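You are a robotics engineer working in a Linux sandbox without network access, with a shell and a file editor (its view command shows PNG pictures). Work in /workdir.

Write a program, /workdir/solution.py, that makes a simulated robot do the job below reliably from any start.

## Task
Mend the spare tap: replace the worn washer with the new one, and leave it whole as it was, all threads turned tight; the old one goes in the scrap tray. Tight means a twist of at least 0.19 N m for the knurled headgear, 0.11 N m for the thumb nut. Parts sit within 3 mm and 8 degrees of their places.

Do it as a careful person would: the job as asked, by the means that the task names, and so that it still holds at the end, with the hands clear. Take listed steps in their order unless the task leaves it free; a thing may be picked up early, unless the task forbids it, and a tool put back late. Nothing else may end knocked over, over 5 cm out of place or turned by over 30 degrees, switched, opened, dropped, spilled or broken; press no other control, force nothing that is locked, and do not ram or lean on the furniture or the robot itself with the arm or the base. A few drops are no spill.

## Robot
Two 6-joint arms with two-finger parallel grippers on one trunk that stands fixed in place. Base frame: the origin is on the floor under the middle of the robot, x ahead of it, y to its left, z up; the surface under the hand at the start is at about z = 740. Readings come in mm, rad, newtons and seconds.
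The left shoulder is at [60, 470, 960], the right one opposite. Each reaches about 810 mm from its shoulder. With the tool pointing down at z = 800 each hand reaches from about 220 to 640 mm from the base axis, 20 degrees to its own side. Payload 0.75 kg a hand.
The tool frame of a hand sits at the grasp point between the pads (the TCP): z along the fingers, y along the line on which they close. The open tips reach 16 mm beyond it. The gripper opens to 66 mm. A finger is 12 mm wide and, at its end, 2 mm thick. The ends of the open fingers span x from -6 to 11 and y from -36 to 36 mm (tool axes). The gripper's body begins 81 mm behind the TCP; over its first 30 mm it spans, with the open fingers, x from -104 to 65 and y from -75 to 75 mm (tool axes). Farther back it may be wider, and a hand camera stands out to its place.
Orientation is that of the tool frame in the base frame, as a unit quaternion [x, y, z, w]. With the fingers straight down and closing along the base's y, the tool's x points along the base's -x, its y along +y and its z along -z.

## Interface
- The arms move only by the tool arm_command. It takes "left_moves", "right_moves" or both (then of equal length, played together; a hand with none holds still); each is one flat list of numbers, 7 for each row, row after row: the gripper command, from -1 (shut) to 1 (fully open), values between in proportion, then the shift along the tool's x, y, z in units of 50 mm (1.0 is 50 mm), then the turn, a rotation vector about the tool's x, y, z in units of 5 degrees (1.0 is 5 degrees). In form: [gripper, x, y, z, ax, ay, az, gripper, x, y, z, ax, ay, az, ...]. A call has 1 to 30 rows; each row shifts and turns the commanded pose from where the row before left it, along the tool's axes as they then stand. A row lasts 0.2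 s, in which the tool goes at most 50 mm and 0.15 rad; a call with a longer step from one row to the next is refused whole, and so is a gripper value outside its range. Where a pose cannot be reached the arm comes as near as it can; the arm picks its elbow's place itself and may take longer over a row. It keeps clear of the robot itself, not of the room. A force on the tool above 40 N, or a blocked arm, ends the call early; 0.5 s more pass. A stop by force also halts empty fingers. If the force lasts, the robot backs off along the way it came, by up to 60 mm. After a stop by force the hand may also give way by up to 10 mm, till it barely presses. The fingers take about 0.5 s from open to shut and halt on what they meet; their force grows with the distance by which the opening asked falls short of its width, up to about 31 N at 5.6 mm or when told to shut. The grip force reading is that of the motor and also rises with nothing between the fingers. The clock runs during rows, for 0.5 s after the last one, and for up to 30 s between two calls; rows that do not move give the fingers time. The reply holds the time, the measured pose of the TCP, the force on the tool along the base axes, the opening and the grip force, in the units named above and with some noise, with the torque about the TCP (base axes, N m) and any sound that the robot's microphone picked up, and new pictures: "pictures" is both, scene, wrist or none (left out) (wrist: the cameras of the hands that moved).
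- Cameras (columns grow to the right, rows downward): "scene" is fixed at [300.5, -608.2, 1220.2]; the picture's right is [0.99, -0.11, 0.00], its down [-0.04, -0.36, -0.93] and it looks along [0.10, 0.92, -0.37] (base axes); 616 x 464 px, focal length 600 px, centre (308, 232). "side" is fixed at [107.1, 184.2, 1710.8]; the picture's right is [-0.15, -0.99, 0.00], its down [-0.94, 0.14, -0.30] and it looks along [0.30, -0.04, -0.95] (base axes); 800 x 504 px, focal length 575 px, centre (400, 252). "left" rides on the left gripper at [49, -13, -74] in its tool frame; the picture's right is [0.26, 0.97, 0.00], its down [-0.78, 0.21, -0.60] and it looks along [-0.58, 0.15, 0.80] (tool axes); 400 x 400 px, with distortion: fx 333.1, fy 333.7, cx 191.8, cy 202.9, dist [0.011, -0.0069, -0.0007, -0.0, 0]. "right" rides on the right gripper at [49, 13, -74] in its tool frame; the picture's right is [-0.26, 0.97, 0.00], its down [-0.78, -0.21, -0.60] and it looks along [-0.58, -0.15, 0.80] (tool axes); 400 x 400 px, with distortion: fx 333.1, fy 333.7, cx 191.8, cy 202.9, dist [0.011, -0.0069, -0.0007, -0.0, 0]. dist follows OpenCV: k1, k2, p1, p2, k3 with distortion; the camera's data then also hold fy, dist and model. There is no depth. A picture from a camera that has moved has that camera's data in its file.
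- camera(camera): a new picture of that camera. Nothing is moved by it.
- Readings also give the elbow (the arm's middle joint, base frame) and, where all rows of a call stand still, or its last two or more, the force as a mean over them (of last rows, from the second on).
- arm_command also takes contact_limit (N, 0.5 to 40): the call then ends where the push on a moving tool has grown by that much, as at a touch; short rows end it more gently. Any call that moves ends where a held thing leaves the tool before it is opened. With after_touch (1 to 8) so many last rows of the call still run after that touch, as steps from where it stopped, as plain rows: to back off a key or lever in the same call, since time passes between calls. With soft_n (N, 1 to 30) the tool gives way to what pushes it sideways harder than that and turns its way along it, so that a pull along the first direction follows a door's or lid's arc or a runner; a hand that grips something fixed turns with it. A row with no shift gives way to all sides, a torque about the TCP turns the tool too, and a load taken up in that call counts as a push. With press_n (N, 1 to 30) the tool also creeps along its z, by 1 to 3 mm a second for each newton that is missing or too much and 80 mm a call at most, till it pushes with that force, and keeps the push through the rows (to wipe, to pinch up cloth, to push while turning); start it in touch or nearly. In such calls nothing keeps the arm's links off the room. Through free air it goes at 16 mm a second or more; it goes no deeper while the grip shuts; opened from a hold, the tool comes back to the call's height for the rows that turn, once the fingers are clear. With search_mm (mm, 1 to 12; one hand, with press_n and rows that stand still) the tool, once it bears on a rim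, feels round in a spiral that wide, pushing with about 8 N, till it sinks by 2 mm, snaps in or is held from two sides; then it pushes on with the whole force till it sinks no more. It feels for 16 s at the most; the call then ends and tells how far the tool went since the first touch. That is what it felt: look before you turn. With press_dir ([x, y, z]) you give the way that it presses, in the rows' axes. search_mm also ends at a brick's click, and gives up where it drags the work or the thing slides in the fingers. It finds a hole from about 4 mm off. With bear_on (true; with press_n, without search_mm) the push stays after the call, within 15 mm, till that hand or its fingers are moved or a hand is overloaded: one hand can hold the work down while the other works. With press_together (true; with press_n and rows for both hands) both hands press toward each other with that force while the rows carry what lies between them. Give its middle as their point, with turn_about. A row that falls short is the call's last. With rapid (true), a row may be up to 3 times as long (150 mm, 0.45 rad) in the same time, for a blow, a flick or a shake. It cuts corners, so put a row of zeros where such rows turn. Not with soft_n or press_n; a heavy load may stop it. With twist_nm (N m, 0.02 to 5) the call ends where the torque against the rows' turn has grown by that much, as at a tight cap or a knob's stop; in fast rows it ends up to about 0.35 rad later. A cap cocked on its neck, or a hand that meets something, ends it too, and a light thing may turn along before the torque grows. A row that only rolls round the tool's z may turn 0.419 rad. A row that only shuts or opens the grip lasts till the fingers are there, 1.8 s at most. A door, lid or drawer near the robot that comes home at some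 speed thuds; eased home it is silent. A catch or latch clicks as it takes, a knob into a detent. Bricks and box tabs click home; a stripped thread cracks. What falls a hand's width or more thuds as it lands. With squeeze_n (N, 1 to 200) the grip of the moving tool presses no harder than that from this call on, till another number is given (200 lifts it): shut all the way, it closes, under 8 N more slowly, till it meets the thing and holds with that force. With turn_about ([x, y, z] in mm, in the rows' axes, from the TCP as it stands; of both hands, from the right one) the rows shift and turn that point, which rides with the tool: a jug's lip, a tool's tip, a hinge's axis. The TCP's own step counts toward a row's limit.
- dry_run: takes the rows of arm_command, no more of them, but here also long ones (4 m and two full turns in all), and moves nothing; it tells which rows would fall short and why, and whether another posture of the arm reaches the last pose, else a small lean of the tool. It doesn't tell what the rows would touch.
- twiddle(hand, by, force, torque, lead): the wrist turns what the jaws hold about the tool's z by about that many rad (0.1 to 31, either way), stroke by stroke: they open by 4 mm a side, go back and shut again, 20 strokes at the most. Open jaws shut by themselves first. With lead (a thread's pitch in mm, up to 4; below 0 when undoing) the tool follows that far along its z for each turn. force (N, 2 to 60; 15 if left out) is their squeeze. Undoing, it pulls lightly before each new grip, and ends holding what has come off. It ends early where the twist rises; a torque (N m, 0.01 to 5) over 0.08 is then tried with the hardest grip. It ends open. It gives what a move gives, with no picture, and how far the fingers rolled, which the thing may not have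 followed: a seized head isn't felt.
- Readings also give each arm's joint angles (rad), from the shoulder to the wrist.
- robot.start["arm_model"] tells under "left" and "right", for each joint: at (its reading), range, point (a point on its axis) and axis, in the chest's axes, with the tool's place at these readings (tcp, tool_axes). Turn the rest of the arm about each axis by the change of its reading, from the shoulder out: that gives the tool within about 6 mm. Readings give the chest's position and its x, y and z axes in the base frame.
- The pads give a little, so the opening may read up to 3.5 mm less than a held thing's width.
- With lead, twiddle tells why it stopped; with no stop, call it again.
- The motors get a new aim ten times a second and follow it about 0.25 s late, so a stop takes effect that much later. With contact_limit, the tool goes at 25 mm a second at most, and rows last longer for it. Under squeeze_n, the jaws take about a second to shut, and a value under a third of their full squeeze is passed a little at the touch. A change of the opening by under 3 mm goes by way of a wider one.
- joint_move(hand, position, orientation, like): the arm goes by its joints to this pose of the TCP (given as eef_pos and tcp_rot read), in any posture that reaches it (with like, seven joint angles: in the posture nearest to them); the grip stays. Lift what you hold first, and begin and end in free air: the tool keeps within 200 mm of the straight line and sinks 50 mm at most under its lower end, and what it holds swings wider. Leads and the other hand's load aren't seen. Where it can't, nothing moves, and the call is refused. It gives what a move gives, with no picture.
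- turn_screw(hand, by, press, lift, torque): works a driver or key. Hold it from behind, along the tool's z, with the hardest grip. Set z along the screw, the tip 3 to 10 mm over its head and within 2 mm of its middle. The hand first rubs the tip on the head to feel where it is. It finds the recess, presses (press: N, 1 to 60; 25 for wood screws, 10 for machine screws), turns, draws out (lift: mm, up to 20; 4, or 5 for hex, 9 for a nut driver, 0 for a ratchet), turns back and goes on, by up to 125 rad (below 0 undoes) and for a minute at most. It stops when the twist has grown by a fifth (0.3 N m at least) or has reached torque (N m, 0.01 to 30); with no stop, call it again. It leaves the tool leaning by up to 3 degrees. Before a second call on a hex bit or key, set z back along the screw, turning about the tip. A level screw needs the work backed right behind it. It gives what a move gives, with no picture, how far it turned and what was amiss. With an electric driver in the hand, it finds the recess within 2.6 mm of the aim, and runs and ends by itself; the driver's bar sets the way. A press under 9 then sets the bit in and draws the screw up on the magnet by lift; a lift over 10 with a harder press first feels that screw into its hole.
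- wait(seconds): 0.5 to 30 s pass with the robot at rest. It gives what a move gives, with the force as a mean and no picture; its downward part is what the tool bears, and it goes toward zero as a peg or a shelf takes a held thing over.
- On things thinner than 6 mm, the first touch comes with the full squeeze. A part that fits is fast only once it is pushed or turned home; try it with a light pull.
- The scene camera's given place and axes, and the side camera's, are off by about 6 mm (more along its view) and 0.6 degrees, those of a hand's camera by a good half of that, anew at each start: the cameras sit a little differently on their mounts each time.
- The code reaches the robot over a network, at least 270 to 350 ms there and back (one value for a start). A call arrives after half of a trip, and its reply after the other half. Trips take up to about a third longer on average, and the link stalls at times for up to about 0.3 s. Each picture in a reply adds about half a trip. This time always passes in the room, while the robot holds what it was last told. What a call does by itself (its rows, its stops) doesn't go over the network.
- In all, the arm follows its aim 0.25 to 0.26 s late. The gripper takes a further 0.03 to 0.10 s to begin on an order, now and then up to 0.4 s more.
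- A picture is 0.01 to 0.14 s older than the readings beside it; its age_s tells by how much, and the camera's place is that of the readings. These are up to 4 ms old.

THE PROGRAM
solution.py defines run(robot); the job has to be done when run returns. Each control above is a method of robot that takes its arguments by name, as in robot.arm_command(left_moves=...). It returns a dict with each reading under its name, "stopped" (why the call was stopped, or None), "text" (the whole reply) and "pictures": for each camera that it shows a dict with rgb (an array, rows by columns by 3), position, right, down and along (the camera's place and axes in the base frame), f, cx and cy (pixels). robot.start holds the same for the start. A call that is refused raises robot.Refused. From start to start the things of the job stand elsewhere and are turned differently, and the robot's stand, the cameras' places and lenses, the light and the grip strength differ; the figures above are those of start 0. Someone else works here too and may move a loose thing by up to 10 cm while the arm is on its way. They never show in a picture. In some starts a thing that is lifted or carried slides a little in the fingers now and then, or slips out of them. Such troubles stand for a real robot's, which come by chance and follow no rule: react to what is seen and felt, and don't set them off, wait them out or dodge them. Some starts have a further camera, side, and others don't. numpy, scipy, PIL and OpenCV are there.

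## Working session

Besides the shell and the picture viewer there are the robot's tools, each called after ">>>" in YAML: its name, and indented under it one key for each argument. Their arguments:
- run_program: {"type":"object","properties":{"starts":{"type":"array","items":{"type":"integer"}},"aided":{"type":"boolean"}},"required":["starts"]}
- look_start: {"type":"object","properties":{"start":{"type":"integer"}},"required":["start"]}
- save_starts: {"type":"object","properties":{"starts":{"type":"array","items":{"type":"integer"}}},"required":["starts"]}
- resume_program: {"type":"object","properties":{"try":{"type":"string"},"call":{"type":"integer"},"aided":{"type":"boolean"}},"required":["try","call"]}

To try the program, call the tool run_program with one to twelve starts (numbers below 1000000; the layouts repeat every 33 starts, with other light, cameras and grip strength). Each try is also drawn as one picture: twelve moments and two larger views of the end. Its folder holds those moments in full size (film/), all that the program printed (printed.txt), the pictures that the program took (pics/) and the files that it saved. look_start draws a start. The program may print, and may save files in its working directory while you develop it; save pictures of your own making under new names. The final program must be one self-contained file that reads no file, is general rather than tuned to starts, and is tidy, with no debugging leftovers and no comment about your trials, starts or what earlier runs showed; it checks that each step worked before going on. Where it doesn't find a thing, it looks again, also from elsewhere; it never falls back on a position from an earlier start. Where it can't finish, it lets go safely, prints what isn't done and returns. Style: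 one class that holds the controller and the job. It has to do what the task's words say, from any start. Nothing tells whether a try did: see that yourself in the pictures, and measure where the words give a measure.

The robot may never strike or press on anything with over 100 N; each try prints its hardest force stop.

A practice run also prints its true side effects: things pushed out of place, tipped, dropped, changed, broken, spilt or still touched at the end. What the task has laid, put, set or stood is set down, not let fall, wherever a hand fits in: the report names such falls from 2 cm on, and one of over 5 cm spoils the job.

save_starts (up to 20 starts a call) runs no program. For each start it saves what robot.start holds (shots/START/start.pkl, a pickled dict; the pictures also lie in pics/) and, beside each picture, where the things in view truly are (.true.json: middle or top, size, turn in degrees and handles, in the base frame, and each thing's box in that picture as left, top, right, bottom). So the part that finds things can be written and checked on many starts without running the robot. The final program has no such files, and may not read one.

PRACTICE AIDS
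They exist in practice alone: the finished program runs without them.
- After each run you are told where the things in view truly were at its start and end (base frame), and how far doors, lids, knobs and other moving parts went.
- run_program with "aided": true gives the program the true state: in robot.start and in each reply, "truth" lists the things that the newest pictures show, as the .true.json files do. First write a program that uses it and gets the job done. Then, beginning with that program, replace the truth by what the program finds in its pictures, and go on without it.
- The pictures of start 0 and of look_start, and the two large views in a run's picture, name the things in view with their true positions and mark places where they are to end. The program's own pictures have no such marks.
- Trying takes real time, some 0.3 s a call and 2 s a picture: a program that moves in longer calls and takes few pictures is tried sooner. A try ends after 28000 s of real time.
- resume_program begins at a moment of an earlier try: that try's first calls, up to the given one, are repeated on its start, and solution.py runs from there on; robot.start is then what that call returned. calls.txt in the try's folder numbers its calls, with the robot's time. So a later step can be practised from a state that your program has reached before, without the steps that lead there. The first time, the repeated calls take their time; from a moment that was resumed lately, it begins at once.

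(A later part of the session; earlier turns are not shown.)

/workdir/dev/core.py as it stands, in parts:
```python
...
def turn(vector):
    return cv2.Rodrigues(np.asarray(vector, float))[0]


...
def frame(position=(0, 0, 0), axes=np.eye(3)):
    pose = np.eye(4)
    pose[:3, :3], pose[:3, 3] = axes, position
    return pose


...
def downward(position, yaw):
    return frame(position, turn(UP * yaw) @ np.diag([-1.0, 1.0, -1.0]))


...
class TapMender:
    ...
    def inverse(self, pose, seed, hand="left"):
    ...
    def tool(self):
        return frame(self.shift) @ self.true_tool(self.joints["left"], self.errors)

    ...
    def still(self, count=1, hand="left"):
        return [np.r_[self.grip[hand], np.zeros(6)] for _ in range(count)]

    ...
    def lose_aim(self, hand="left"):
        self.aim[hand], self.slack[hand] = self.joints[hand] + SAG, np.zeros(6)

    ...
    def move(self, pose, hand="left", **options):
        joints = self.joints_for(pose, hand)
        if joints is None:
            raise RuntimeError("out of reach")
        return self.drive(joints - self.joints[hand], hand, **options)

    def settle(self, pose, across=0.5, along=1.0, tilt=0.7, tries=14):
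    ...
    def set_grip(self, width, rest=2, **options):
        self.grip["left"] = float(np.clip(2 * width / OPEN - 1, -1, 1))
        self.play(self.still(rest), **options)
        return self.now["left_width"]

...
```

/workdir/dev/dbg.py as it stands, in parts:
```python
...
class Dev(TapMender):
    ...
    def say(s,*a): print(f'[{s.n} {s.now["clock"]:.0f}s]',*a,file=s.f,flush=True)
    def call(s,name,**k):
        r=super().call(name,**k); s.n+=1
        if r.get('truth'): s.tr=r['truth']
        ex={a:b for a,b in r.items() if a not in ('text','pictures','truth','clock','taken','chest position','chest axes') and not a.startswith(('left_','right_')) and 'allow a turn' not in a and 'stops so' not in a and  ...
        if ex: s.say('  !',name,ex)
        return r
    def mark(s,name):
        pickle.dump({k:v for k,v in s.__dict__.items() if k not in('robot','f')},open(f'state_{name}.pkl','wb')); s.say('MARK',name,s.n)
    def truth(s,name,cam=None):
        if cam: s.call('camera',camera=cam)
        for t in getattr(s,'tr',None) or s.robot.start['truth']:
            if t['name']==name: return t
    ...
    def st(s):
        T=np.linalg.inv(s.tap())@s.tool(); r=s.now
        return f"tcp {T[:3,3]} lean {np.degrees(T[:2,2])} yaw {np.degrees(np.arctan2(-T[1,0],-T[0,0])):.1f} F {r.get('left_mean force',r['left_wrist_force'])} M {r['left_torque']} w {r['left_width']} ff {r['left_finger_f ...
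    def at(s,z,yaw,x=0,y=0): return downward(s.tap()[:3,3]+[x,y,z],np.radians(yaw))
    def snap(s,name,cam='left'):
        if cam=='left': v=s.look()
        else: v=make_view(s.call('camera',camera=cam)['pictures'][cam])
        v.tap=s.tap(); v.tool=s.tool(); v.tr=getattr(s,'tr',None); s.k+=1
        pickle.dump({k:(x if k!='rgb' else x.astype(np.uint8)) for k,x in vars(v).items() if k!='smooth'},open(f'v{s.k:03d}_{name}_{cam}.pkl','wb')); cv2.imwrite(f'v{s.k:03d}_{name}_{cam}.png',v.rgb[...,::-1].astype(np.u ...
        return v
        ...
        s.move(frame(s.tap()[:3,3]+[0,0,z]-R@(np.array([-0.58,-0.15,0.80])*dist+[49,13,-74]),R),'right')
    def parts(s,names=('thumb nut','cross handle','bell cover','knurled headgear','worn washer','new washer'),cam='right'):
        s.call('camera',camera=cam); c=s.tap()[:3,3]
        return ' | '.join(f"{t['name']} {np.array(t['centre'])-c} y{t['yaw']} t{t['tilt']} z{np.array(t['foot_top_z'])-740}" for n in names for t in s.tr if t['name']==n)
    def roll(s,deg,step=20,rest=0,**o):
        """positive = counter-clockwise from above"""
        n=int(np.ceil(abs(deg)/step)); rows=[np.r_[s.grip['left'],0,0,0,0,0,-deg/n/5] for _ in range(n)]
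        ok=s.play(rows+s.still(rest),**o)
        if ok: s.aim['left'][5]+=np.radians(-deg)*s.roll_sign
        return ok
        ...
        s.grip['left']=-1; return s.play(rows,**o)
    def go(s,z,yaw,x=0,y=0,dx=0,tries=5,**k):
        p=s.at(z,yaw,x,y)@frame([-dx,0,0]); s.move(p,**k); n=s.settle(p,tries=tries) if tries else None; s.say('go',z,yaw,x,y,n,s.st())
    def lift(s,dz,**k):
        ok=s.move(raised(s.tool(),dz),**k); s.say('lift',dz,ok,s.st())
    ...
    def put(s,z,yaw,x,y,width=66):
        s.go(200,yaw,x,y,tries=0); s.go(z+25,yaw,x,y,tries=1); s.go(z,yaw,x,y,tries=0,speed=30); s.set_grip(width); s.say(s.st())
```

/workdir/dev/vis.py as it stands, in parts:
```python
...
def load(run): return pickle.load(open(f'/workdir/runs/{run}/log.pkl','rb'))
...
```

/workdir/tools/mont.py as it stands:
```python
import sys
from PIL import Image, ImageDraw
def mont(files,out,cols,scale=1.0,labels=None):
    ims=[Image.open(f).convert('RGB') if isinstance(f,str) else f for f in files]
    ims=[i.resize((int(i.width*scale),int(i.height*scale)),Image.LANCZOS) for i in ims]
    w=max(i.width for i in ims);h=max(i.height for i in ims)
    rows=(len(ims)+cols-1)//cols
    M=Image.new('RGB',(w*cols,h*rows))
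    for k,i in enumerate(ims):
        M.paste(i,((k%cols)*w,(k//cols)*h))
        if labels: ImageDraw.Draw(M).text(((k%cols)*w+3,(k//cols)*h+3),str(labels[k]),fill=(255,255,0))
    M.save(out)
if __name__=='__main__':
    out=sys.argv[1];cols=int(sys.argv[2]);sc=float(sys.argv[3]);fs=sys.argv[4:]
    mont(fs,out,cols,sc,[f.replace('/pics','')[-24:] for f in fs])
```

```bash
cd /workdir && d=$(ls -d runs/* | tail -1); echo $d; cut -c1-150 $d/log.txt | grep -v "go 200"; python tools/mont.py tmp/a.png 4 1 $d/v*.png
```

```text
runs/019_start1
[367 556s] go 99 0 0 0 2 tcp [ 2.73  0.2  98.35] lean [-0.02  0.03] yaw -0.2 F [-0.5, 0.4, 1.3] M [0.06, 0.01, 0.08] w 29.9 ff 0.2
[368 558s] tcp [ 2.73  0.31 98.35] lean [-0.13  0.15] yaw -0.3 F [-1.42, 2.13, 0.98] M [-0.09, 0.01, 0.09] w 10.5 ff 32.6
[370 560s] go 105 0 0 0 None tcp [  2.25   0.52 101.45] lean [-0.13  0.16] yaw -0.7 F [2.1, -2.3, -4.2] M [-0.03, -0.11, 0.07] w 10.5 ff 33.1
[371 560s]      worn washer [-1.55 -2.86 81.  ] y-91.0 t1 z[ 61. 100.]
[372 562s] go 112 0 0 0 None tcp [  2.11   0.45 111.43] lean [-0.24  0.17] yaw -0.8 F [0.6, -1.5, -7.1] M [-0.12, -0.14, 0.06] w 10.5 ff 33.3
[373 562s]      worn washer [-1.55 -2.86 91.  ] y-91.0 t0 z[ 71. 110.]
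[374 564s] go 122 0 0 0 None tcp [  2.45   0.06 122.01] lean [-0.12 -0.05] yaw -0.5 F [0.2, 0.5, -5.3] M [-0.07, 0.04, -0.07] w 10.5 ff 33.0
[375 564s]      worn washer [ -1.55  -2.86 101.  ] y-91.0 t1 z[ 81. 121.]
[376 566s] go 140 0 0 0 None tcp [  2.05   0.6  139.19] lean [-0.09 -0.04] yaw -0.3 F [0.5, 0.6, -4.9] M [-0.11, -0.02, -0.04] w 10.5 ff 32.7
[377 566s]      worn washer [ -1.55  -2.86 119.  ] y-90.0 t1 z[ 99. 138.]
[383 576s] go 69 0 55 165 -1 tcp [ 54.44 165.6   68.24] lean [ 0.1  -0.02] yaw -0.2 F [-1.0, -0.3, 1.7] M [0.02, 0.08, 0.08] w 10.5 ff 33.2
[384 577s] go 44 0 55 165 None tcp [ 56.89 164.12  45.47] lean [ 0.18 -0.19] yaw -0.7 F [-1.2, -0.7, 1.6] M [0.01, 0.09, 0.12] w 10.5 ff 32.5
[385 579s] tcp [ 56.88 164.39  44.77] lean [ 0.4  -0.32] yaw -0.7 F [0.87, -0.88, 2.02] M [0.02, 0.11, 0.09] w 30.6 ff 0.1
[386 580s] lift 60 True tcp [ 52.74 167.16 100.29] lean [-0.43  0.19] yaw -1.1 F [-1.1, 0.2, -4.6] M [-0.06, -0.07, 0.03] w 30.6 ff 0.1
[388 580s] worn washer [ 53.45 161.14  23.  ] y-91.0 t0 z[ 4. 43.]
```

View /workdir/tmp/a.png

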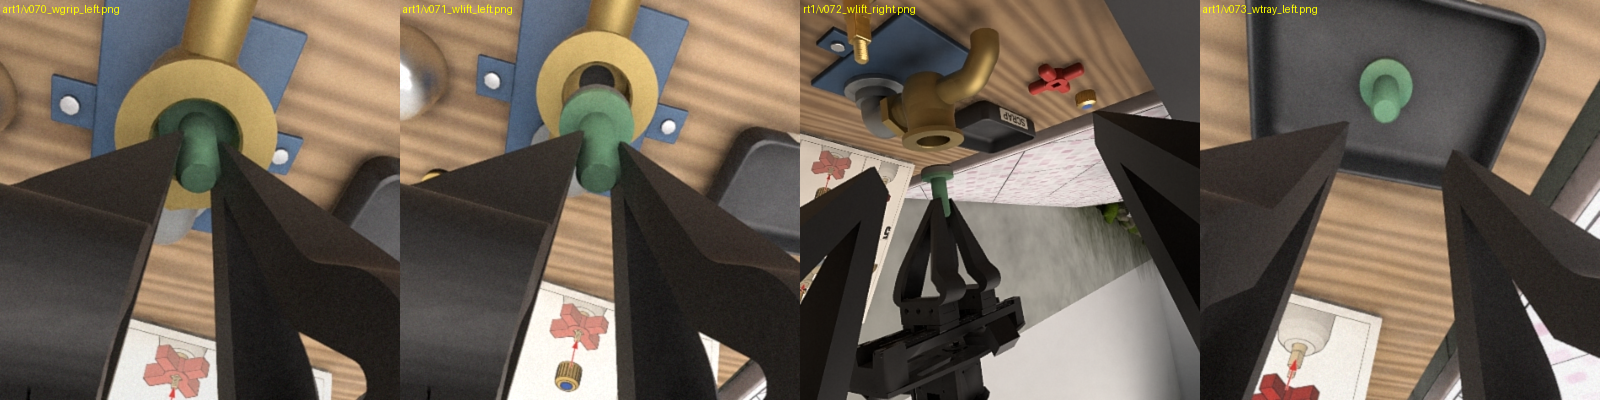

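```bash
cd /workdir && cat > tmp/reach.py <<'E'
import sys; sys.path.insert(0,'/workdir/dev')
from dbg import *
import json,glob
class R: pass
r=R(); r.start=pickle.load(open('shots/1/start.pkl','rb')); e=TapMender(r)
ch=e.chain['left']; print(ch.limits.T, ch.points, ch.tool[:3,3])
def ok(d,z,lean):
    az=np.radians(-50); p=[60+d*np.cos(az),470+d*np.sin(az),740+z]
    P=downward(p,az); P[:3,:3]=P[:3,:3]@turn([0,np.radians(lean),0])
    q=e.inverse(P,np.array([0.9,0.4,1.5,0,1.1,0]))
    return q is not None and (q>ch.limits[:,0]).all() and (q<ch.limits[:,1]).all(), q, P[:3,2]
print(ok(500,41,-20))
for lean in (0,-10,-20,-30,-45):
    print(lean,[ (z,max(d for d in range(400,800,5) if ok(d,z,lean)[0])) for z in (20,41,70,100,150,200,250)])
for s in range(33):
    T={}
    for f in glob.glob(f'shots/{s}/pics/*.true.json'):
        j=json.load(open(f)); j=j if isinstance(j,list) else j.get('things',j)
        for t in j: T[t['name']]=t
    c=lambda n:np.array(T[n].get('centre',T[n].get('middle')))[:2] if n in T else np.full(2,np.nan)
    print(s,c('thumb nut'),'new',c('new washer')-c('thumb nut'),round(np.hypot(*(c('new washer')-[60,470]))),'tray',c('scrap tray')-c('thumb nut'),'leaf',c('tap leaflet')-c('thumb nut'),T['tap leaflet']['yaw'])
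E
python tmp/reach.py
```

```text
[[-3.05 -1.82  0.03 -3.05 -1.83 -3.05]
 [ 3.05  1.22  3.11  3.05  2.2   3.05]] [[  60.09  469.89  912.  ]
 [  60.09  469.89  960.  ]
 [  96.59  441.18 1262.3 ]
 [ 253.66  317.65 1269.2 ]
 [ 332.25  255.93 1272.6 ]
 [ 330.65  257.23 1167.9 ]] [ 329.15  258.33 1072.9 ]
(np.True_, array([ 0.87,  0.59,  1.75,  0.  ,  0.46, -0.  ]), array([ 0.22, -0.26, -0.94]))
0 [(20, 595), (41, 600), (70, 600), (100, 600), (150, 590), (200, 575), (250, 560)]
-10 [(20, 630), (41, 635), (70, 635), (100, 635), (150, 625), (200, 610), (250, 595)]
-20 [(20, 660), (41, 665), (70, 670), (100, 665), (150, 660), (200, 650), (250, 630)]
-30 [(20, 690), (41, 695), (70, 700), (100, 700), (150, 695), (200, 685), (250, 670)]
-45 [(20, 720), (41, 730), (70, 735), (100, 740), (150, 740), (200, 730), (250, 720)]Traceback (most recent call last):
  File "/workdir/tmp/reach.py", line 21, in <module>
    print(s,c('thumb nut'),'new',c('new washer')-c('thumb nut'),round(np.hypot(*(c('new washer')-[60,470]))),'tray',c('scrap tray')-c('thumb nut'),'leaf',c('tap leaflet')-c('thumb nut'),T['tap leaflet']['yaw'])
                                                                                                                                                                                          ~^^^^^^^^^^^^^^^
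KeyError: 'tap leaflet'
```

```bash
cd /workdir && ls shots/1 shots/1/pics | head -20 | tr '\n' ' '; head -c 400 shots/1/pics/000_side.true.json
```

```text
shots/1: pics start.pkl  shots/1/pics: 000_left.json 000_left.png 000_left.true.json 000_right.json 000_right.png 000_right.true.json 000_scene.json 000_scene.png 000_scene.true.json 000_side.json 000_side.png 000_side.true.json {"time_s": 0.0, "things": [{"name": "new washer", "centre": [454.0, 12.0, 759.0], "size": [25.0, 25.0, 39.0], "yaw": 89.0, "tilt": 0, "foot_top_z": [740.0, 779.0], "box": [405, 189, 418, 206]}, {"name": "bell cover", "centre": [336.0, 100.0, 838.0], "size": [48.0, 48.0, 40.0], "yaw": -90.0, "tilt": 0, "foot_top_z": [818.0, 858.0], "box": [410, 242, 438, 269]}, {"name": "cross handle", "centre": [3
```

```bash
cd /workdir && cat > tools/truths.py <<'E'
import json,glob,numpy as np
def truths(s):
    T={}
    for f in glob.glob(f'/workdir/shots/{s}/pics/*.true.json'):
        for t in json.load(open(f))['things']: T[t['name']]=t
    return T
if __name__=='__main__':
  for s in range(33):
    T=truths(s); c=lambda n:np.array(T[n]['centre'])[:2].astype(int) if n in T else np.full(2,-999)
    t=c('thumb nut'); L=T.get('tap leaflet')
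    print(s,t,'new',c('new washer')-t,round(np.hypot(*(c('new washer')-[60,470]))),'tray',c('scrap tray')-t,'leaf',L and (c('tap leaflet')-t,L['yaw']))
E
python tools/truths.py
```

```text
0 [436 100] new [-117   46] 415 tray [ 55 165] leaf None
1 [336 100] new [118 -88] 604 tray [ 55 165] leaf (array([297, -19]), -101.0)
2 [336 100] new [-93  76] 346 tray [ 55 165] leaf (array([335, -52]), -89.0)
3 [336 100] new [ -81 -115] 523 tray [ 55 165] leaf None
4 [386 150] new [ -47 -115] 517 tray [ 55 165] leaf (array([259, -31]), -99.0)
5 [336 100] new [170 -20] 592 tray [ 55 165] leaf (array([322,   4]), -84.0)
6 [436 100] new [-112  -22] 473 tray [ 55 165] leaf None
7 [336 100] new [ -94 -141] 542 tray [ 55 165] leaf (array([286, -25]), -82.0)
8 [336 100] new [ -47 -133] 553 tray [ 55 165] leaf (array([276, -15]), -95.0)
9 [386 150] new [-118  -92] 462 tray [ 55 165] leaf None
10 [386 100] new [ -38 -104] 555 tray [ 55 165] leaf (array([243,  21]), -88.0)
11 [336 100] new [ 65 -90] 573 tray [ 55 165] leaf (array([293, -14]), -97.0)
12 [436 100] new [-64  36] 457 tray [ 55 165] leaf (array([255,  18]), -97.0)
13 [436 100] new [-111  -35] 484 tray [ 55 165] leaf None
14 [436 100] new [-120  -79] 517 tray [ 55 165] leaf (array([280,  10]), -80.0)
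15 [336 100] new [  69 -163] 635 tray [ 55 165] leaf None
16 [336 100] new [ 141 -107] 634 tray [ 55 165] leaf (array([283,  24]), -90.0)
17 [336 100] new [-103  -36] 441 tray [ 55 165] leaf (array([265,  30]), -83.0)
18 [336 100] new [  32 -189] 638 tray [ 55 165] leaf (array([283,  22]), -87.0)
19 [336 100] new [-37 125] 342 tray [ 55 165] leaf (array([329, -41]), -92.0)
20 [336 100] new [  22 -104] 560 tray [ 55 165] leaf (array([267, -35]), -99.0)
21 [386 100] new [  23 -133] 612 tray [ 55 165] leaf (array([276, -17]), -86.0)
22 [386 150] new [ -62 -242] 621 tray [ 55 165] leaf None
23 [336 150] new [ -7 -95] 495 tray [ 55 165] leaf None
24 [336 100] new [  12 -113] 562 tray [ 55 165] leaf (array([295,  24]), -93.0)
25 [336 100] new [ 110 -131] 632 tray [ 55 165] leaf (array([287, -24]), -92.0)
26 [336 200] new [ -93 -163] 470 tray [ 55 165] leaf (array([289,  -1]), -77.0)
27 [336 100] new [ 34 132] 391 tray [ -30 -160] leaf (array([300,   4]), -102.0)
28 [336 100] new [-102 -161] 559 tray [ 55 165] leaf (array([292, -46]), -93.0)
29 [336 100] new [  80 -170] 647 tray [ 55 165] leaf (array([278,   3]), -95.0)
30 [436 100] new [ -32 -130] 607 tray [ 55 165] leaf None
31 [336 100] new [  86 -142] 627 tray [ 55 165] leaf (array([254,   5]), -85.0)
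32 [336 100] new [ -31 -203] 623 tray [ 55 165] leaf (array([296,  25]), -83.0)
```

```bash
cd /workdir && python - <<'E'
s=open('dev/dbg.py').read()
s=s.replace("def go(s,z,yaw,x=0,y=0,dx=0,tries=5,**k):\n        p=s.at(z,yaw,x,y)@frame([-dx,0,0]); s.move(p,**k); n=s.settle(p,tries=tries) if tries else None",
"def go(s,z,yaw,x=0,y=0,dx=0,tries=5,lean=0,**k):\n        p=s.at(z,yaw,x,y)@frame([0,0,0],turn([0,np.radians(-lean),0]))@frame([-dx,0,0]); s.move(p,**k); n=s.settle(p,tries=tries,along=2.0,tilt=1.2) if tries else None")
open('dev/dbg.py','w').write(s)
E
cat > solution.py <<'E'
import sys; sys.path.insert(0,'/workdir/dev')
from dbg import *
def run(robot):
    e=Dev(robot,'/workdir/runs/018_start1/state_overworn.pkl')
    e.set_grip(30); e.go(99,0,dx=2.5,tries=3); e.set_grip(0,3)
    for z in (105,112,122,140): e.go(z,0,dx=2.5,tries=0,speed=40)
    e.go(200,0,tries=0)
    e.put(44,0,55,165,30); e.lift(60)
    L=dict(lean=12,dx=2.5)
    e.go(200,0,55,165,tries=0); e.go(150,-50,117,-88,tries=0,**L); e.go(90,-50,118,-88,tries=2,**L); e.snap('new'); e.go(41,-50,118,-88,tries=3,**L); e.set_grip(0,3); e.say(e.st()); e.snap('ngrip')
    e.go(150,-50,117,-88,tries=0,**L); e.go(160,-50,tries=2,**L); e.snap('nover'); e.go(124,-50,**L); e.say(e.parts(['new washer'])); e.mark('nover'); e.snap('nover','right')
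    for z in (112,104,99): e.go(z,-50,tries=0,speed=30,contact_limit=10,**L); e.say('    ',e.parts(['new washer']))
    e.set_grip(30); e.lift(60); e.snap('nin'); e.say(e.parts(['new washer'])); e.mark('nin')
    e.set_grip(66); e.go(200,0,tries=0); e.go(200,0,-55,-100,tries=0); e.go(110,0,-55,-100,tries=2); e.go(29,0,-55,-100,tries=3); e.set_grip(0,3); e.say(e.st()); e.snap('ggrip')
    e.go(100,0,-55,-100,tries=0); e.go(200,0,-55,-100,tries=0); e.go(200,100,tries=0); e.go(150,100,tries=1); e.go(131,100); e.say(e.parts(['knurled headgear','new washer'])); e.snap('gover'); e.snap('gover','right'); e.mark('gover')
    for z in (120,112,107,104): e.go(z,100,tries=0,speed=30,contact_limit=10); e.say('    ',e.parts(['knurled headgear','new washer']))
    e.snap('gin','right'); e.mark('gin')
E
```

```text
(no output)
```

>>> resume_program:
  try: "018_start1"
  call: 363
  aided: true

```text
start 1: the program ran to its end; ended at 667 s after 83 calls; force stops 0; side effects: tp head is still touched; picture: runs/020_start1/film.png
truly, at the start (base frame, mm): new washer middle [454.0, 12.0, 759.0], turned 89.0 degrees; bell cover middle [336.0, 100.0, 838.0], turned -90.0 degrees; cross handle middle [336.0, 100.0, 870.0], turned -90.0 degrees; thumb nut middle [336.0, 100.0, 885.0], turned -90.0 degrees; scrap top [391.0, 265.0, 744.0], turned -88.0 degrees; scrap tray middle [391.0, 265.0, 753.0], turned -88.0 degrees; red tin middle [291.0, -235.0, 763.0], turned 0.0 degrees; yellow tin middle [471.0, -235.0, 763.0], turned 0.0 degrees; tap leaflet middle [633.0, 81.0, 873.0], turned -101.0 degrees
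truly, at the end (base frame, mm): new washer middle [336.0, 100.0, 817.0], turned 89.0 degrees; bell cover middle [373.0, -8.0, 760.0], turned -90.0 degrees; cross handle middle [274.0, 225.0, 746.0], turned -91.0 degrees; knurled headgear middle [336.0, 100.0, 854.0], turned 18.0 degrees; thumb nut middle [268.0, 302.0, 748.0], turned -45.0 degrees; worn washer middle [387.0, 266.0, 763.0], turned -91.0 degrees; scrap top [391.0, 265.0, 744.0], turned -88.0 degrees; scrap tray middle [391.0, 265.0, 753.0], turned -88.0 degrees; red tin middle [291.0, -235.0, 763.0], turned 0.0 degrees; tap leaflet middle [633.0, 81.0, 873.0], turned -101.0 degrees; yellow tin middle [471.0, -235.0, 763.0], turned 0.0 degrees; rice rack middle [331.0, -375.0, 755.0], turned -90.0 degrees
```

```bash
cd /workdir && d=$(ls -d runs/* | tail -1); echo $d; cut -c1-170 $d/log.txt | grep -v "go 200" | tail -n +10; python tools/mont.py tmp/a.png 5 0.8 $d/v*.png
```

```text
runs/020_start1
[380 582s] go 150 -50 117 -88 None tcp [116.44 -91.37 147.82] lean [ 7.26 -8.48] yaw -50.9 F [-11.0, 13.1, -1.5] M [0.01, -0.06, 0.08] w 30.6 ff 0.1
[383 586s] go 90 -50 118 -88 -1 tcp [119.54 -91.79  88.91] lean [ 7.58 -9.05] yaw -50.5 F [-1.8, 3.0, -0.7] M [0.0, 0.11, 0.12] w 30.6 ff 0.0
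[388 593s] go 41 -50 118 -88 -1 tcp [119.3  -90.91  39.35] lean [ 7.78 -9.17] yaw -50.0 F [5.8, -7.0, -2.4] M [0.13, 0.05, 0.09] w 30.6 ff 0.2
[389 594s] tcp [118.62 -89.99  39.95] lean [ 7.5  -8.93] yaw -50.4 F [-0.66, 0.4, -0.89] M [-0.01, 0.12, 0.09] w 10.5 ff 33.1
[391 597s] go 150 -50 117 -88 None tcp [118.68 -91.09 142.08] lean [ 7.27 -8.96] yaw -50.4 F [-0.5, 0.4, -4.8] M [-0.02, -0.05, 0.0] w 10.5 ff 32.9
[394 603s] go 160 -50 0 0 -1 tcp [  1.66  -2.46 162.87] lean [  8.6  -10.61] yaw -50.5 F [0.2, -1.0, 2.8] M [0.12, 0.04, 0.03] w 10.5 ff 33.1
[399 609s] go 124 -50 0 0 3 tcp [  1.12  -1.95 122.96] lean [ 7.74 -9.55] yaw -50.1 F [-0.9, 0.3, -3.4] M [0.09, 0.09, 0.07] w 10.5 ff 32.5
[400 609s] new washer [ -0.55  -2.86 103.  ] y90.0 t1 z[ 84. 123.]
[400 609s] MARK nover 400
[402 612s] go 112 -50 0 0 None tcp [  2.27  -2.48 113.3 ] lean [ 7.64 -9.19] yaw -50.7 F [0.4, 0.1, 3.0] M [0.12, 0.14, 0.0] w 10.5 ff 33.6
[403 612s]      new washer [ 0.45 -3.86 94.  ] y89.0 t0 z[ 74. 113.]
[404 613s] go 104 -50 0 0 None tcp [  2.1   -2.42 104.81] lean [ 7.72 -9.26] yaw -50.7 F [2.0, -0.2, 3.1] M [0.06, 0.09, -0.04] w 10.5 ff 32.8
[405 613s]      new washer [ 0.45 -3.86 85.  ] y89.0 t0 z[ 65. 105.]
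[406 615s] go 99 -50 0 0 None tcp [ 1.75 -2.24 99.42] lean [ 7.61 -9.21] yaw -50.7 F [1.2, -1.1, 2.0] M [0.12, 0.05, -0.07] w 10.5 ff 32.7
[407 615s]      new washer [-0.55 -2.86 80.  ] y89.0 t0 z[60. 99.]
[409 618s] lift 60 True tcp [  0.82  -1.78 156.03] lean [ 7.36 -9.08] yaw -50.6 F [-1.1, 0.7, -4.2] M [-0.05, -0.08, 0.04] w 30.3 ff 0.0
[411 618s] new washer [-0.55 -2.86 77.  ] y89.0 t0 z[58. 97.]
[411 618s] MARK nin 411
[417 631s] go 110 0 -55 -100 -1 tcp [-55.51 -99.74 109.41] lean [-0.38  0.3 ] yaw -0.3 F [1.0, -1.3, 1.8] M [0.01, 0.05, 0.12] w 66.0 ff 0.1
[421 637s] go 29 0 -55 -100 -1 tcp [-55.91 -98.42  26.6 ] lean [-0.04  0.  ] yaw -0.2 F [2.2, -4.2, -2.9] M [0.08, 0.09, 0.12] w 66.0 ff 0.1
[422 638s] tcp [-55.62 -98.93  27.  ] lean [ 0.07 -0.11] yaw -0.8 F [1.22, -2.73, -0.43] M [0.06, 0.09, -0.05] w 37.1 ff 33.2
[424 640s] go 100 0 -55 -100 None tcp [-57.25 -95.83  90.67] lean [-0.49  0.99] yaw -0.7 F [0.4, -0.3, -6.8] M [-0.09, -0.08, -0.09] w 37.1 ff 32.6
[428 650s] go 150 100 0 0 -1 tcp [  0.31   0.92 148.89] lean [ 0.15 -0.05] yaw 100.2 F [-0.2, -1.2, 2.1] M [0.03, 0.1, 0.06] w 37.1 ff 32.9
[434 657s] go 131 100 0 0 -1 tcp [ -0.68   1.51 128.23] lean [-0.47  0.48] yaw 99.4 F [-0.9, 0.6, -3.7] M [-0.05, -0.12, 0.04] w 37.1 ff 32.2
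[435 657s] knurled headgear [ -0.55  -0.86 139.  ] y17.0 t1 z[101. 177.] | new washer [-0.55 -2.86 77.  ] y89.0 t0 z[58. 97.]
[437 657s] MARK gover 437
[438 660s] go 120 100 0 0 None tcp [  0.53  -0.04 121.4 ] lean [ 0.12 -0.4 ] yaw 99.3 F [1.5, -1.7, 0.9] M [0.06, 0.08, 0.04] w 37.1 ff 32.8
[439 660s]      knurled headgear [  0.45  -2.86 132.  ] y17.0 t0 z[ 94. 170.] | new washer [-0.55 -2.86 77.  ] y89.0 t0 z[58. 97.]
[440 662s] go 112 100 0 0 None tcp [  0.22   1.75 111.35] lean [-0.16  0.31] yaw 99.7 F [1.5, -2.4, 0.5] M [0.03, 0.07, -0.02] w 37.1 ff 32.5
[441 662s]      knurled headgear [ -0.55  -0.86 122.  ] y17.0 t0 z[ 84. 160.] | new washer [-0.55 -1.86 78.  ] y89.0 t3 z[58. 98.]
[442 664s] go 107 100 0 0 None tcp [  1.27   0.32 106.05] lean [ 0.17 -0.  ] yaw 99.7 F [0.5, -1.5, 1.1] M [0.01, 0.11, 0.11] w 37.1 ff 33.0
[443 664s]      knurled headgear [  0.45  -1.86 117.  ] y17.0 t0 z[ 79. 155.] | new washer [ 0.45 -2.86 78.  ] y89.0 t1 z[58. 97.]
[444 665s] go 104 100 0 0 None tcp [ -0.62  -0.07 104.05] lean [0.   0.15] yaw 99.5 F [1.0, -0.9, 0.9] M [0.0, 0.03, 0.07] w 37.1 ff 32.7
[445 665s]      knurled headgear [ -0.55  -2.86 115.  ] y18.0 t0 z[ 77. 153.] | new washer [-0.55 -2.86 77.  ] y89.0 t0 z[58. 97.]
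[446 665s] MARK gin 446
```

View /workdir/tmp/a.png

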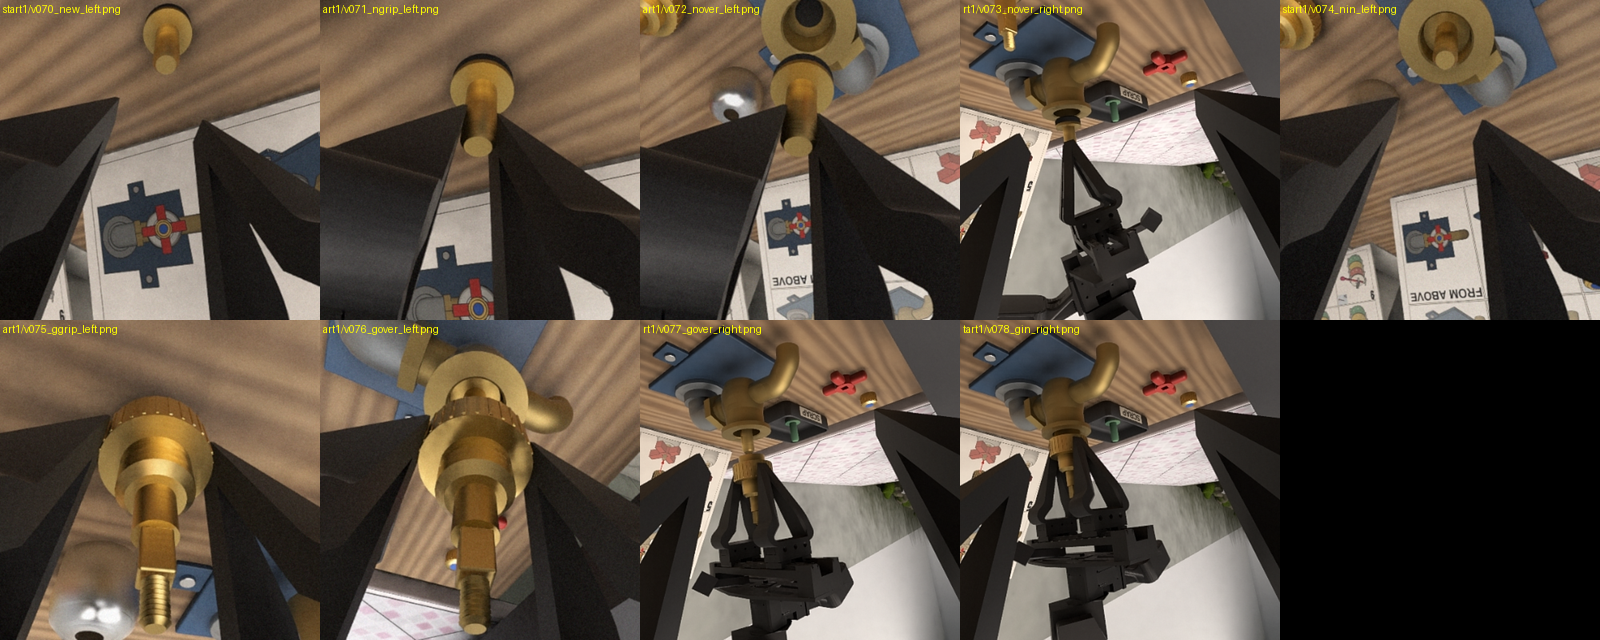

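```bash
cd /workdir && cat > solution.py <<'E'
import sys; sys.path.insert(0,'/workdir/dev')
from dbg import *
def run(robot):
    e=Dev(robot,'/workdir/runs/020_start1/state_gin.pkl'); P=lambda:e.say('    ',e.parts(['knurled headgear']))
    e.go(101,100,tries=0,speed=30); P()
    e.roll(-300,twist_nm=0.15); e.say(e.st()); P()
    for k in range(4):
        e.set_grip(50); e.roll(300,23); e.go(100-1.0*k,100,tries=2); e.set_grip(0,3); e.mark(f't{k}')
        ok=e.roll(-300,twist_nm=0.15); e.say(ok,e.st()); P()
        if not ok: break
    e.mark('snug')
    for k in range(14):
        e.roll(-4,rest=2); e.say(e.st()); P()
    e.mark('over')
E
```

```text
(no output)
```

>>> resume_program:
  try: "020_start1"
  call: 446
  aided: true

```text
start 1: the program ran to its end; ended at 751 s after 56 calls; force stops 0; side effects: tp head is still touched; picture: runs/021_start1/film.png
truly, at the start (base frame, mm): new washer middle [454.0, 12.0, 759.0], turned 89.0 degrees; bell cover middle [336.0, 100.0, 838.0], turned -90.0 degrees; cross handle middle [336.0, 100.0, 870.0], turned -90.0 degrees; thumb nut middle [336.0, 100.0, 885.0], turned -90.0 degrees; scrap top [391.0, 265.0, 744.0], turned -88.0 degrees; scrap tray middle [391.0, 265.0, 753.0], turned -88.0 degrees; red tin middle [291.0, -235.0, 763.0], turned 0.0 degrees; yellow tin middle [471.0, -235.0, 763.0], turned 0.0 degrees; tap leaflet middle [633.0, 81.0, 873.0], turned -101.0 degrees
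truly, at the end (base frame, mm): new washer middle [336.0, 100.0, 817.0], turned 89.0 degrees; bell cover middle [373.0, -8.0, 760.0], turned -90.0 degrees; cross handle middle [274.0, 225.0, 746.0], turned -91.0 degrees; knurled headgear middle [336.0, 100.0, 848.0], turned 16.0 degrees; thumb nut middle [268.0, 302.0, 748.0], turned -45.0 degrees; worn washer middle [387.0, 266.0, 763.0], turned -91.0 degrees; scrap top [391.0, 265.0, 744.0], turned -88.0 degrees; scrap tray middle [391.0, 265.0, 753.0], turned -88.0 degrees; red tin middle [291.0, -235.0, 763.0], turned 0.0 degrees; tap leaflet middle [633.0, 81.0, 873.0], turned -101.0 degrees; yellow tin middle [471.0, -235.0, 763.0], turned 0.0 degrees; rice rack middle [331.0, -375.0, 755.0], turned -90.0 degrees
```

```bash
cd /workdir && d=$(ls -d runs/* | tail -1); echo $d; cut -c1-260 $d/log.txt | sed 's/knurled headgear//; s/lean [^y]*//' 
```

```text
runs/021_start1
[447 668s] go 101 100 0 0 None tcp [ -0.03  -0.07 103.06] yaw 99.4 F [-2.6, 3.6, 5.7] M [0.14, -0.03, -0.07] w 37.1 ff 32.4
[448 668s]       [ -0.55  -2.86 114.  ] y18.0 t0 z[ 76. 152.]
[449 673s] tcp [  0.03   0.12 101.43] yaw 160.4 F [-0.9, -0.2, 2.3] M [0.02, 0.07, 0.04] w 37.1 ff 32.5
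[450 673s]       [ -0.55  -2.86 112.  ] y79.0 t0 z[ 74. 150.]
[455 683s] go 100.0 100 0 0 -1 tcp [  0.27   0.02 100.47] yaw 100.1 F [-2.7, 3.4, -1.7] M [-0.06, -0.04, 0.1] w 50.0 ff 0.0
[456 684s] MARK t0 456
[457 691s] True tcp [-0.43  0.01 99.58] yaw 160.1 F [-0.3, 0.2, -1.2] M [-0.07, 0.07, 0.15] w 37.4 ff 33.4
[458 691s]       [ -0.55  -2.86 111.  ] y139.0 t0 z[ 73. 148.]
[463 700s] go 99.0 100 0 0 -1 tcp [ 0.45  0.02 99.96] yaw 99.9 F [1.8, -2.3, 1.0] M [0.02, 0.08, 0.09] w 50.3 ff 0.0
[464 702s] MARK t1 464
[465 706s] True tcp [-0.15 -0.09 98.67] yaw 160.7 F [3.1, -3.6, 0.8] M [0.04, 0.12, 0.17] w 37.1 ff 33.1
[466 706s]       [ -0.55  -2.86 109.  ] y-160.0 t0 z[ 71. 147.]
[471 715s] go 98.0 100 0 0 -1 tcp [-0.34  0.22 98.57] yaw 100.1 F [-1.1, 1.2, -0.8] M [-0.06, 0.0, 0.06] w 50.3 ff 0.0
[472 717s] MARK t2 472
[473 722s]   ! arm_command {'stopped': 'stopped in row 10 (left hand): the torque grew by the amount asked; the commanded pose is now the measured one', 'stopped in row 10 (left hand)': 'the torque grew by the amount asked; the commanded pose is now the measur
[473 722s] False tcp [-0.05 -0.6  97.86] yaw -77.2 F [2.9, -1.3, 1.0] M [0.07, 0.31, -0.36] w 36.7 ff 33.7
[474 722s]       [ -0.55  -2.86 108.  ] y24.0 t0 z[ 70. 146.]
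[474 722s] MARK snug 474
[475 724s] tcp [-0.06 -0.6  97.86] yaw -79.4 F [1.02, -1.31, 0.38] M [0.14, 0.02, 0.42] w 36.7 ff 33.4
[476 724s]       [ -0.55  -2.86 108.  ] y21.0 t0 z[ 70. 146.]
[477 725s] tcp [-0.07 -0.6  97.85] yaw -83.5 F [0.59, -1.24, 0.06] M [0.18, -0.14, 0.39] w 36.7 ff 32.9
[478 725s]       [ -0.55  -2.86 108.  ] y18.0 t0 z[ 70. 146.]
[479 727s] tcp [-0.08 -0.39 97.84] yaw -87.1 F [1.23, -3.58, 2.33] M [0.08, -0.09, 0.6] w 37.1 ff 33.1
[480 727s]       [ -0.55  -2.86 108.  ] y16.0 t0 z[ 70. 146.]
[481 729s] tcp [-0.17  0.82 98.05] yaw -90.9 F [-1.1, -0.07, 2.27] M [-0.03, 0.07, 0.59] w 37.1 ff 33.0
[482 729s]       [ -0.55  -2.86 108.  ] y16.0 t0 z[ 70. 146.]
[483 731s] tcp [ 0.46  1.92 97.78] yaw -95.2 F [-1.55, 2.12, 2.13] M [-0.06, -0.01, 0.6] w 37.1 ff 33.5
[484 731s]       [ -0.55  -2.86 108.  ] y16.0 t0 z[ 70. 146.]
[485 733s] tcp [ 0.76  3.32 97.88] yaw -99.6 F [-1.35, 2.13, 4.54] M [-0.04, -0.22, 0.34] w 36.7 ff 32.6
[486 733s]       [ -0.55  -2.86 108.  ] y16.0 t0 z[ 70. 146.]
[487 735s] tcp [ 1.46  4.32 97.98] yaw -103.0 F [-2.35, 3.21, 4.06] M [0.01, -0.21, 0.46] w 36.7 ff 32.4
[488 735s]       [ -0.55  -2.86 108.  ] y16.0 t0 z[ 70. 146.]
[489 737s] tcp [ 1.77  5.43 97.89] yaw -106.8 F [-3.62, 5.75, 3.27] M [-0.03, -0.18, 0.51] w 36.7 ff 32.2
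[490 737s]       [ -0.55  -2.86 108.  ] y16.0 t0 z[ 70. 146.]
[491 739s] tcp [ 2.87  6.41 98.01] yaw -111.5 F [0.4, 2.78, 5.24] M [0.17, -0.02, 0.21] w 35.7 ff 29.4
[492 739s]       [ -0.55  -2.86 108.  ] y16.0 t0 z[ 70. 146.]
[493 742s] tcp [ 3.78  7.61 97.82] yaw -115.5 F [-0.51, 5.15, 5.56] M [0.02, 0.03, 0.21] w 35.0 ff 27.3
[494 742s]       [ -0.55  -2.86 108.  ] y16.0 t0 z[ 70. 146.]
[495 744s] tcp [ 4.86  8.21 97.91] yaw -119.0 F [-0.5, 4.7, 4.84] M [0.17, 0.02, 0.35] w 34.3 ff 32.2
[496 744s]       [ -0.55  -2.86 108.  ] y16.0 t0 z[ 70. 146.]
[497 746s] tcp [ 5.96  8.8  98.01] yaw -122.6 F [-0.38, 4.72, 3.69] M [0.12, -0.02, 0.37] w 33.7 ff 29.8
[498 746s]       [ -0.55  -2.86 108.  ] y16.0 t0 z[ 70. 146.]
[499 748s] tcp [ 7.46  9.48 98.12] yaw -127.6 F [-0.41, 7.34, 1.68] M [-0.14, -0.15, -0.1] w 32.6 ff 32.2
[500 748s]       [ -0.55  -2.86 108.  ] y16.0 t0 z[ 70. 146.]
[501 750s] tcp [ 8.94 10.07 97.82] yaw -131.2 F [0.53, 6.67, 0.75] M [-0.07, -0.04, 0.08] w 31.3 ff 28.0
[502 750s]       [ -0.55  -2.86 108.  ] y16.0 t0 z[ 70. 146.]
[502 750s] MARK over 502
```

```bash
cd /workdir && cat > solution.py <<'E'
import sys; sys.path.insert(0,'/workdir/dev')
from dbg import *
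def run(robot):
    e=Dev(robot,'/workdir/runs/021_start1/state_snug.pkl')
    e.roll(-7,step=2,rest=2); e.say(e.st()); e.set_grip(66); e.go(190,-80,tries=0); e.snap('tight'); e.go(200,0,37,-108,tries=0)
    e.go(70,0,37,-108,dx=2,tries=2); e.go(29,0,37,-108,dx=2,tries=3); e.set_grip(0,3); e.go(100,0,37,-108,dx=2,tries=0); e.go(195,0,37,-108,tries=0); e.go(195,0,dx=2,tries=1); e.go(160,0,dx=2,tries=1); e.mark('bover')
    for ox,oy in ((3,0),(0,2),(-2,0),(0,0)):
        e.go(138,0,ox,oy,dx=2); e.say('    ',e.parts(['bell cover']))
        e.go(104,0,ox,oy,dx=2,tries=0,speed=25,contact_limit=14); e.say('    ',e.parts(['bell cover']))
    e.set_grip(66); e.go(190,0,tries=0); e.say('    ',e.parts(['bell cover'])); e.snap('bon'); e.mark('bon')
    e.go(190,-45,-62,125,tries=0); e.go(60,-46,-62,125,dx=3,tries=2); e.set_grip(50); e.go(17.5,-46,-62,125,dx=3,tries=3); e.set_grip(0,3); e.say(e.st()); e.snap('hgrip')
    e.go(100,-46,-62,125,tries=0); e.go(195,-46,-62,125,tries=0); Y=e.truth('knurled headgear')['yaw']-45; e.go(195,Y,dx=3,tries=1); e.mark('hover')
    for ox,oy,oa in ((0,0,0),(1.5,0,0),(0,1.5,0),(0,0,8),(0,0,20),(0,0,0)):
        e.go(167,Y+oa,ox,oy,dx=3); e.say('    ',e.parts(['cross handle']))
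        e.go(138,Y+oa,ox,oy,dx=3,tries=0,speed=25,contact_limit=12); e.say('    ',e.parts(['cross handle']))
        e.go(150,Y+oa,ox,oy,dx=3,tries=0,speed=25)
    e.mark('hend')
E
```

```text
(no output)
```

>>> resume_program:
  try: "021_start1"
  call: 474
  aided: true

```text
start 1: the program ran to its end; ended at 880 s after 113 calls; force stops 0; side effects: tp handle is still touched; picture: runs/022_start1/film.png
truly, at the start (base frame, mm): new washer middle [454.0, 12.0, 759.0], turned 89.0 degrees; bell cover middle [336.0, 100.0, 838.0], turned -90.0 degrees; cross handle middle [336.0, 100.0, 870.0], turned -90.0 degrees; thumb nut middle [336.0, 100.0, 885.0], turned -90.0 degrees; scrap top [391.0, 265.0, 744.0], turned -88.0 degrees; scrap tray middle [391.0, 265.0, 753.0], turned -88.0 degrees; red tin middle [291.0, -235.0, 763.0], turned 0.0 degrees; yellow tin middle [471.0, -235.0, 763.0], turned 0.0 degrees; tap leaflet middle [633.0, 81.0, 873.0], turned -101.0 degrees
truly, at the end (base frame, mm): bell cover middle [336.0, 100.0, 838.0], turned -91.0 degrees; cross handle middle [336.0, 100.0, 881.0], turned -73.0 degrees; knurled headgear middle [336.0, 100.0, 848.0], turned 29.0 degrees; thumb nut middle [268.0, 302.0, 748.0], turned -45.0 degrees; worn washer middle [387.0, 266.0, 763.0], turned -91.0 degrees; scrap top [391.0, 265.0, 744.0], turned -88.0 degrees; scrap tray middle [391.0, 265.0, 753.0], turned -88.0 degrees; red tin middle [291.0, -235.0, 763.0], turned 0.0 degrees; tap leaflet middle [633.0, 81.0, 873.0], turned -101.0 degrees; yellow tin middle [471.0, -235.0, 763.0], turned 0.0 degrees; rice rack middle [331.0, -375.0, 755.0], turned -90.0 degrees
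```

```bash
cd /workdir && d=$(ls -d runs/* | tail -1); echo $d; cut -c1-130 $d/log.txt | sed 's/bell cover//; s/cross handle//; s/lean [^y]*//; s/ M \[.*//' | grep -v "go 1[09][05] \|go 150 \|go 200"
```

```text
runs/022_start1
[475 724s] tcp [ 0.13 -0.6  97.85] yaw -82.7 F [-0.5, -0.98, 0.21]
[482 739s] go 70 0 37 -108 -1 tcp [  37.33 -106.96   67.05] yaw -0.4 F [-2.6, 4.1, -1.5]
[484 742s] go 29 0 37 -108 1 tcp [  38.3  -108.49   27.47] yaw -0.4 F [1.9, -3.6, 1.7]
[491 755s] go 160 0 0 0 -1 tcp [  0.94   1.23 157.46] yaw -0.6 F [-0.1, -0.2, 2.3]
[491 755s] MARK bover 491
[496 761s] go 138 0 3 0 4 tcp [  5.2    0.18 137.07] yaw -0.4 F [-0.7, -0.2, -3.1]
[497 761s]       [  3.45  -2.86 130.  ] y-90.0 t1 z[110. 151.]
[498 764s]   ! arm_command {'stopped': "stopped in row 6 (left hand): the force on the tool changed by as much as was asked; the c
[498 764s] go 104 0 3 0 None tcp [  5.09  -0.54 134.79] yaw -0.9 F [-5.5, 7.0, -1.6]
[499 764s]       [  3.45  -2.86 128.  ] y-91.0 t1 z[108. 149.]
[504 770s] go 138 0 0 2 4 tcp [  2.48   1.81 138.72] yaw -0.1 F [-0.6, 0.2, -2.4]
[505 770s]       [  0.45  -0.86 132.  ] y-90.0 t0 z[112. 152.]
[506 774s]   ! arm_command {'stopped': "stopped in row 9 (left hand): the force on the tool changed by as much as was asked; the c
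[506 774s] go 104 0 0 2 None tcp [  4.33  -1.18 124.98] yaw -0.8 F [-0.3, 1.7, -0.2]
[507 774s]       [  2.45  -4.86 118.  ] y-91.0 t1 z[ 98. 139.]
[511 779s] go 138 0 -2 0 3 tcp [ -0.02  -0.49 139.9 ] yaw -0.7 F [0.8, -0.7, 0.3]
[512 779s]       [ -1.55  -3.86 133.  ] y-91.0 t0 z[113. 153.]
[513 782s] go 104 0 -2 0 None tcp [  2.18  -0.99 109.04] yaw -0.8 F [0.5, -0.1, 3.3]
[514 782s]       [  0.45  -3.86 102.  ] y-91.0 t1 z[ 82. 123.]
[519 789s] go 138 0 0 0 4 tcp [  2.18   0.19 139.22] yaw -0.5 F [-0.1, 1.4, -1.2]
[520 789s]       [  0.45  -2.86 133.  ] y-90.0 t0 z[112. 153.]
[521 792s]   ! arm_command {'stopped': "stopped in row 8 (left hand): the force on the tool changed by as much as was asked; the c
[521 792s] go 104 0 0 0 None tcp [  0.86   1.26 117.54] yaw -0.7 F [-0.8, 2.1, -3.9]
[522 792s]       [ -0.55  -1.86 111.  ] y-91.0 t1 z[ 91. 131.]
[525 796s]       [-0.55 -2.86 98.  ] y-91.0 t0 z[ 78. 118.]
[526 796s] MARK bon 526
[530 806s] go 60 -46 -62 125 -1 tcp [-61.13 123.95  58.68] yaw -46.3 F [-2.1, 2.7, 0.0]
[534 811s] go 17.5 -46 -62 125 2 tcp [-58.69 123.64  17.42] yaw -46.3 F [0.6, -1.9, 0.9]
[535 813s] tcp [-58.52 123.96  17.51] yaw -46.9 F [-0.44, -0.13, 2.26]
[540 822s] MARK hover 540
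[543 826s] go 167 -27.0 0 0 2 tcp [  2.19  -1.47 165.77] yaw -27.3 F [-0.4, 1.6, -1.3]
[544 826s]       [ -0.55  -2.86 155.  ] y-73.0 t2 z[147. 162.]
[545 828s]   ! arm_command {'stopped': "stopped in row 5 (left hand): the force on the tool changed by as much as was asked; the c
[545 828s] go 138 -27.0 0 0 None tcp [  2.08  -1.07 163.48] yaw -27.5 F [-6.0, 7.6, -1.9]
[546 828s]       [ -0.55  -2.86 153.  ] y-73.0 t2 z[145. 160.]
[551 835s] go 167 -27.0 1.5 0 3 tcp [  4.21  -0.97 168.19] yaw -27.3 F [-1.1, -0.1, -3.5]
[552 835s]       [  0.45  -2.86 157.  ] y-73.0 t2 z[149. 165.]
[553 838s]   ! arm_command {'stopped': "stopped in row 6 (left hand): the force on the tool changed by as much as was asked; the c
[553 838s] go 138 -27.0 1.5 0 None tcp [  6.21  -4.12 163.33] yaw -27.6 F [0.6, -1.9, 1.3]
[554 838s]       [  3.45  -5.86 152.  ] y-73.0 t1 z[145. 159.]
[558 844s] go 167 -27.0 0 1.5 2 tcp [  2.79   0.02 166.97] yaw -27.7 F [3.0, -3.7, -2.4]
[559 844s]       [ -0.55  -1.86 156.  ] y-73.0 t2 z[148. 163.]
[560 847s] go 138 -27.0 0 1.5 None tcp [  2.95  -0.82 144.27] yaw -27.6 F [0.6, -2.5, 3.0]
[561 847s]       [ -0.55  -2.86 133.  ] y-73.0 t2 z[125. 140.]
[564 852s] go 167 -19.0 0 0 1 tcp [  2.7   -0.77 167.38] yaw -18.9 F [-0.5, 1.5, -4.4]
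[565 852s]       [ -0.55  -2.86 156.  ] y-64.0 t3 z[148. 164.]
[566 854s]   ! arm_command {'stopped': "stopped in row 7 (left hand): the force on the tool changed by as much as was asked; the c
[566 854s] go 138 -19.0 0 0 None tcp [  3.34  -1.4  163.54] yaw -19.4 F [-5.0, 7.2, -0.8]
[567 854s]       [  0.45  -3.86 152.  ] y-65.0 t2 z[144. 160.]
[573 863s] go 167 -7.0 0 0 4 tcp [  2.9   -0.16 165.79] yaw -7.5 F [0.0, -1.5, 2.7]
[574 863s]       [ -0.55  -2.86 154.  ] y-53.0 t3 z[146. 163.]
[575 866s]   ! arm_command {'stopped': "stopped in row 6 (left hand): the force on the tool changed by as much as was asked; the c
[575 866s] go 138 -7.0 0 0 None tcp [  3.52  -0.4  151.49] yaw -7.7 F [0.4, 0.1, -0.9]
[576 866s]       [ -0.55  -2.86 140.  ] y-53.0 t3 z[131. 148.]
[583 876s] go 167 -27.0 0 0 -1 tcp [  2.79  -1.98 168.65] yaw -27.7 F [2.9, -4.8, 0.2]
[584 876s]       [ -0.55  -3.86 157.  ] y-73.0 t3 z[149. 165.]
[585 879s]   ! arm_command {'stopped': "stopped in row 7 (left hand): the force on the tool changed by as much as was asked; the c
[585 879s] go 138 -27.0 0 0 None tcp [  3.2   -1.31 151.67] yaw -27.9 F [-0.7, 1.4, 1.2]
[586 879s]       [ -0.55  -2.86 140.  ] y-73.0 t3 z[132. 148.]
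[587 880s] MARK hend 587
```

```bash
cd /workdir && cat >> dev/dbg.py <<'E'
    def press(s,n,rows=3,**o):
        r=s.call('arm_command',left_moves=np.ravel(s.still(rows)).tolist(),press_n=n,**o); s.lose_aim(); s.say('press',n,o,s.st()); return r
E
cat > solution.py <<'E'
import sys; sys.path.insert(0,'/workdir/dev')
from dbg import *
def run(robot):
    e=Dev(robot,'/workdir/runs/022_start1/state_hover.pkl'); Y=-27; P=lambda:e.say('    ',e.parts(['cross handle','knurled headgear']))
    for ox,oy,o in ((0,0,dict(rows=15)),(2.5,0,dict(rows=15)),(2.5,0,dict(search_mm=4)),(0,-2.5,dict(search_mm=4)),(-1.5,1.5,dict(search_mm=4)),(0,0,dict(search_mm=4))):
        e.go(172,Y,ox,oy,dx=3,tries=1); e.go(166,Y,ox,oy,dx=3,tries=2); P()
        e.press(8,**o); P()
        e.go(155,Y,dx=3,tries=0,speed=25); e.go(170,Y,dx=3,tries=0,speed=25)
    e.mark('hend')
E
```

```text
(no output)
```

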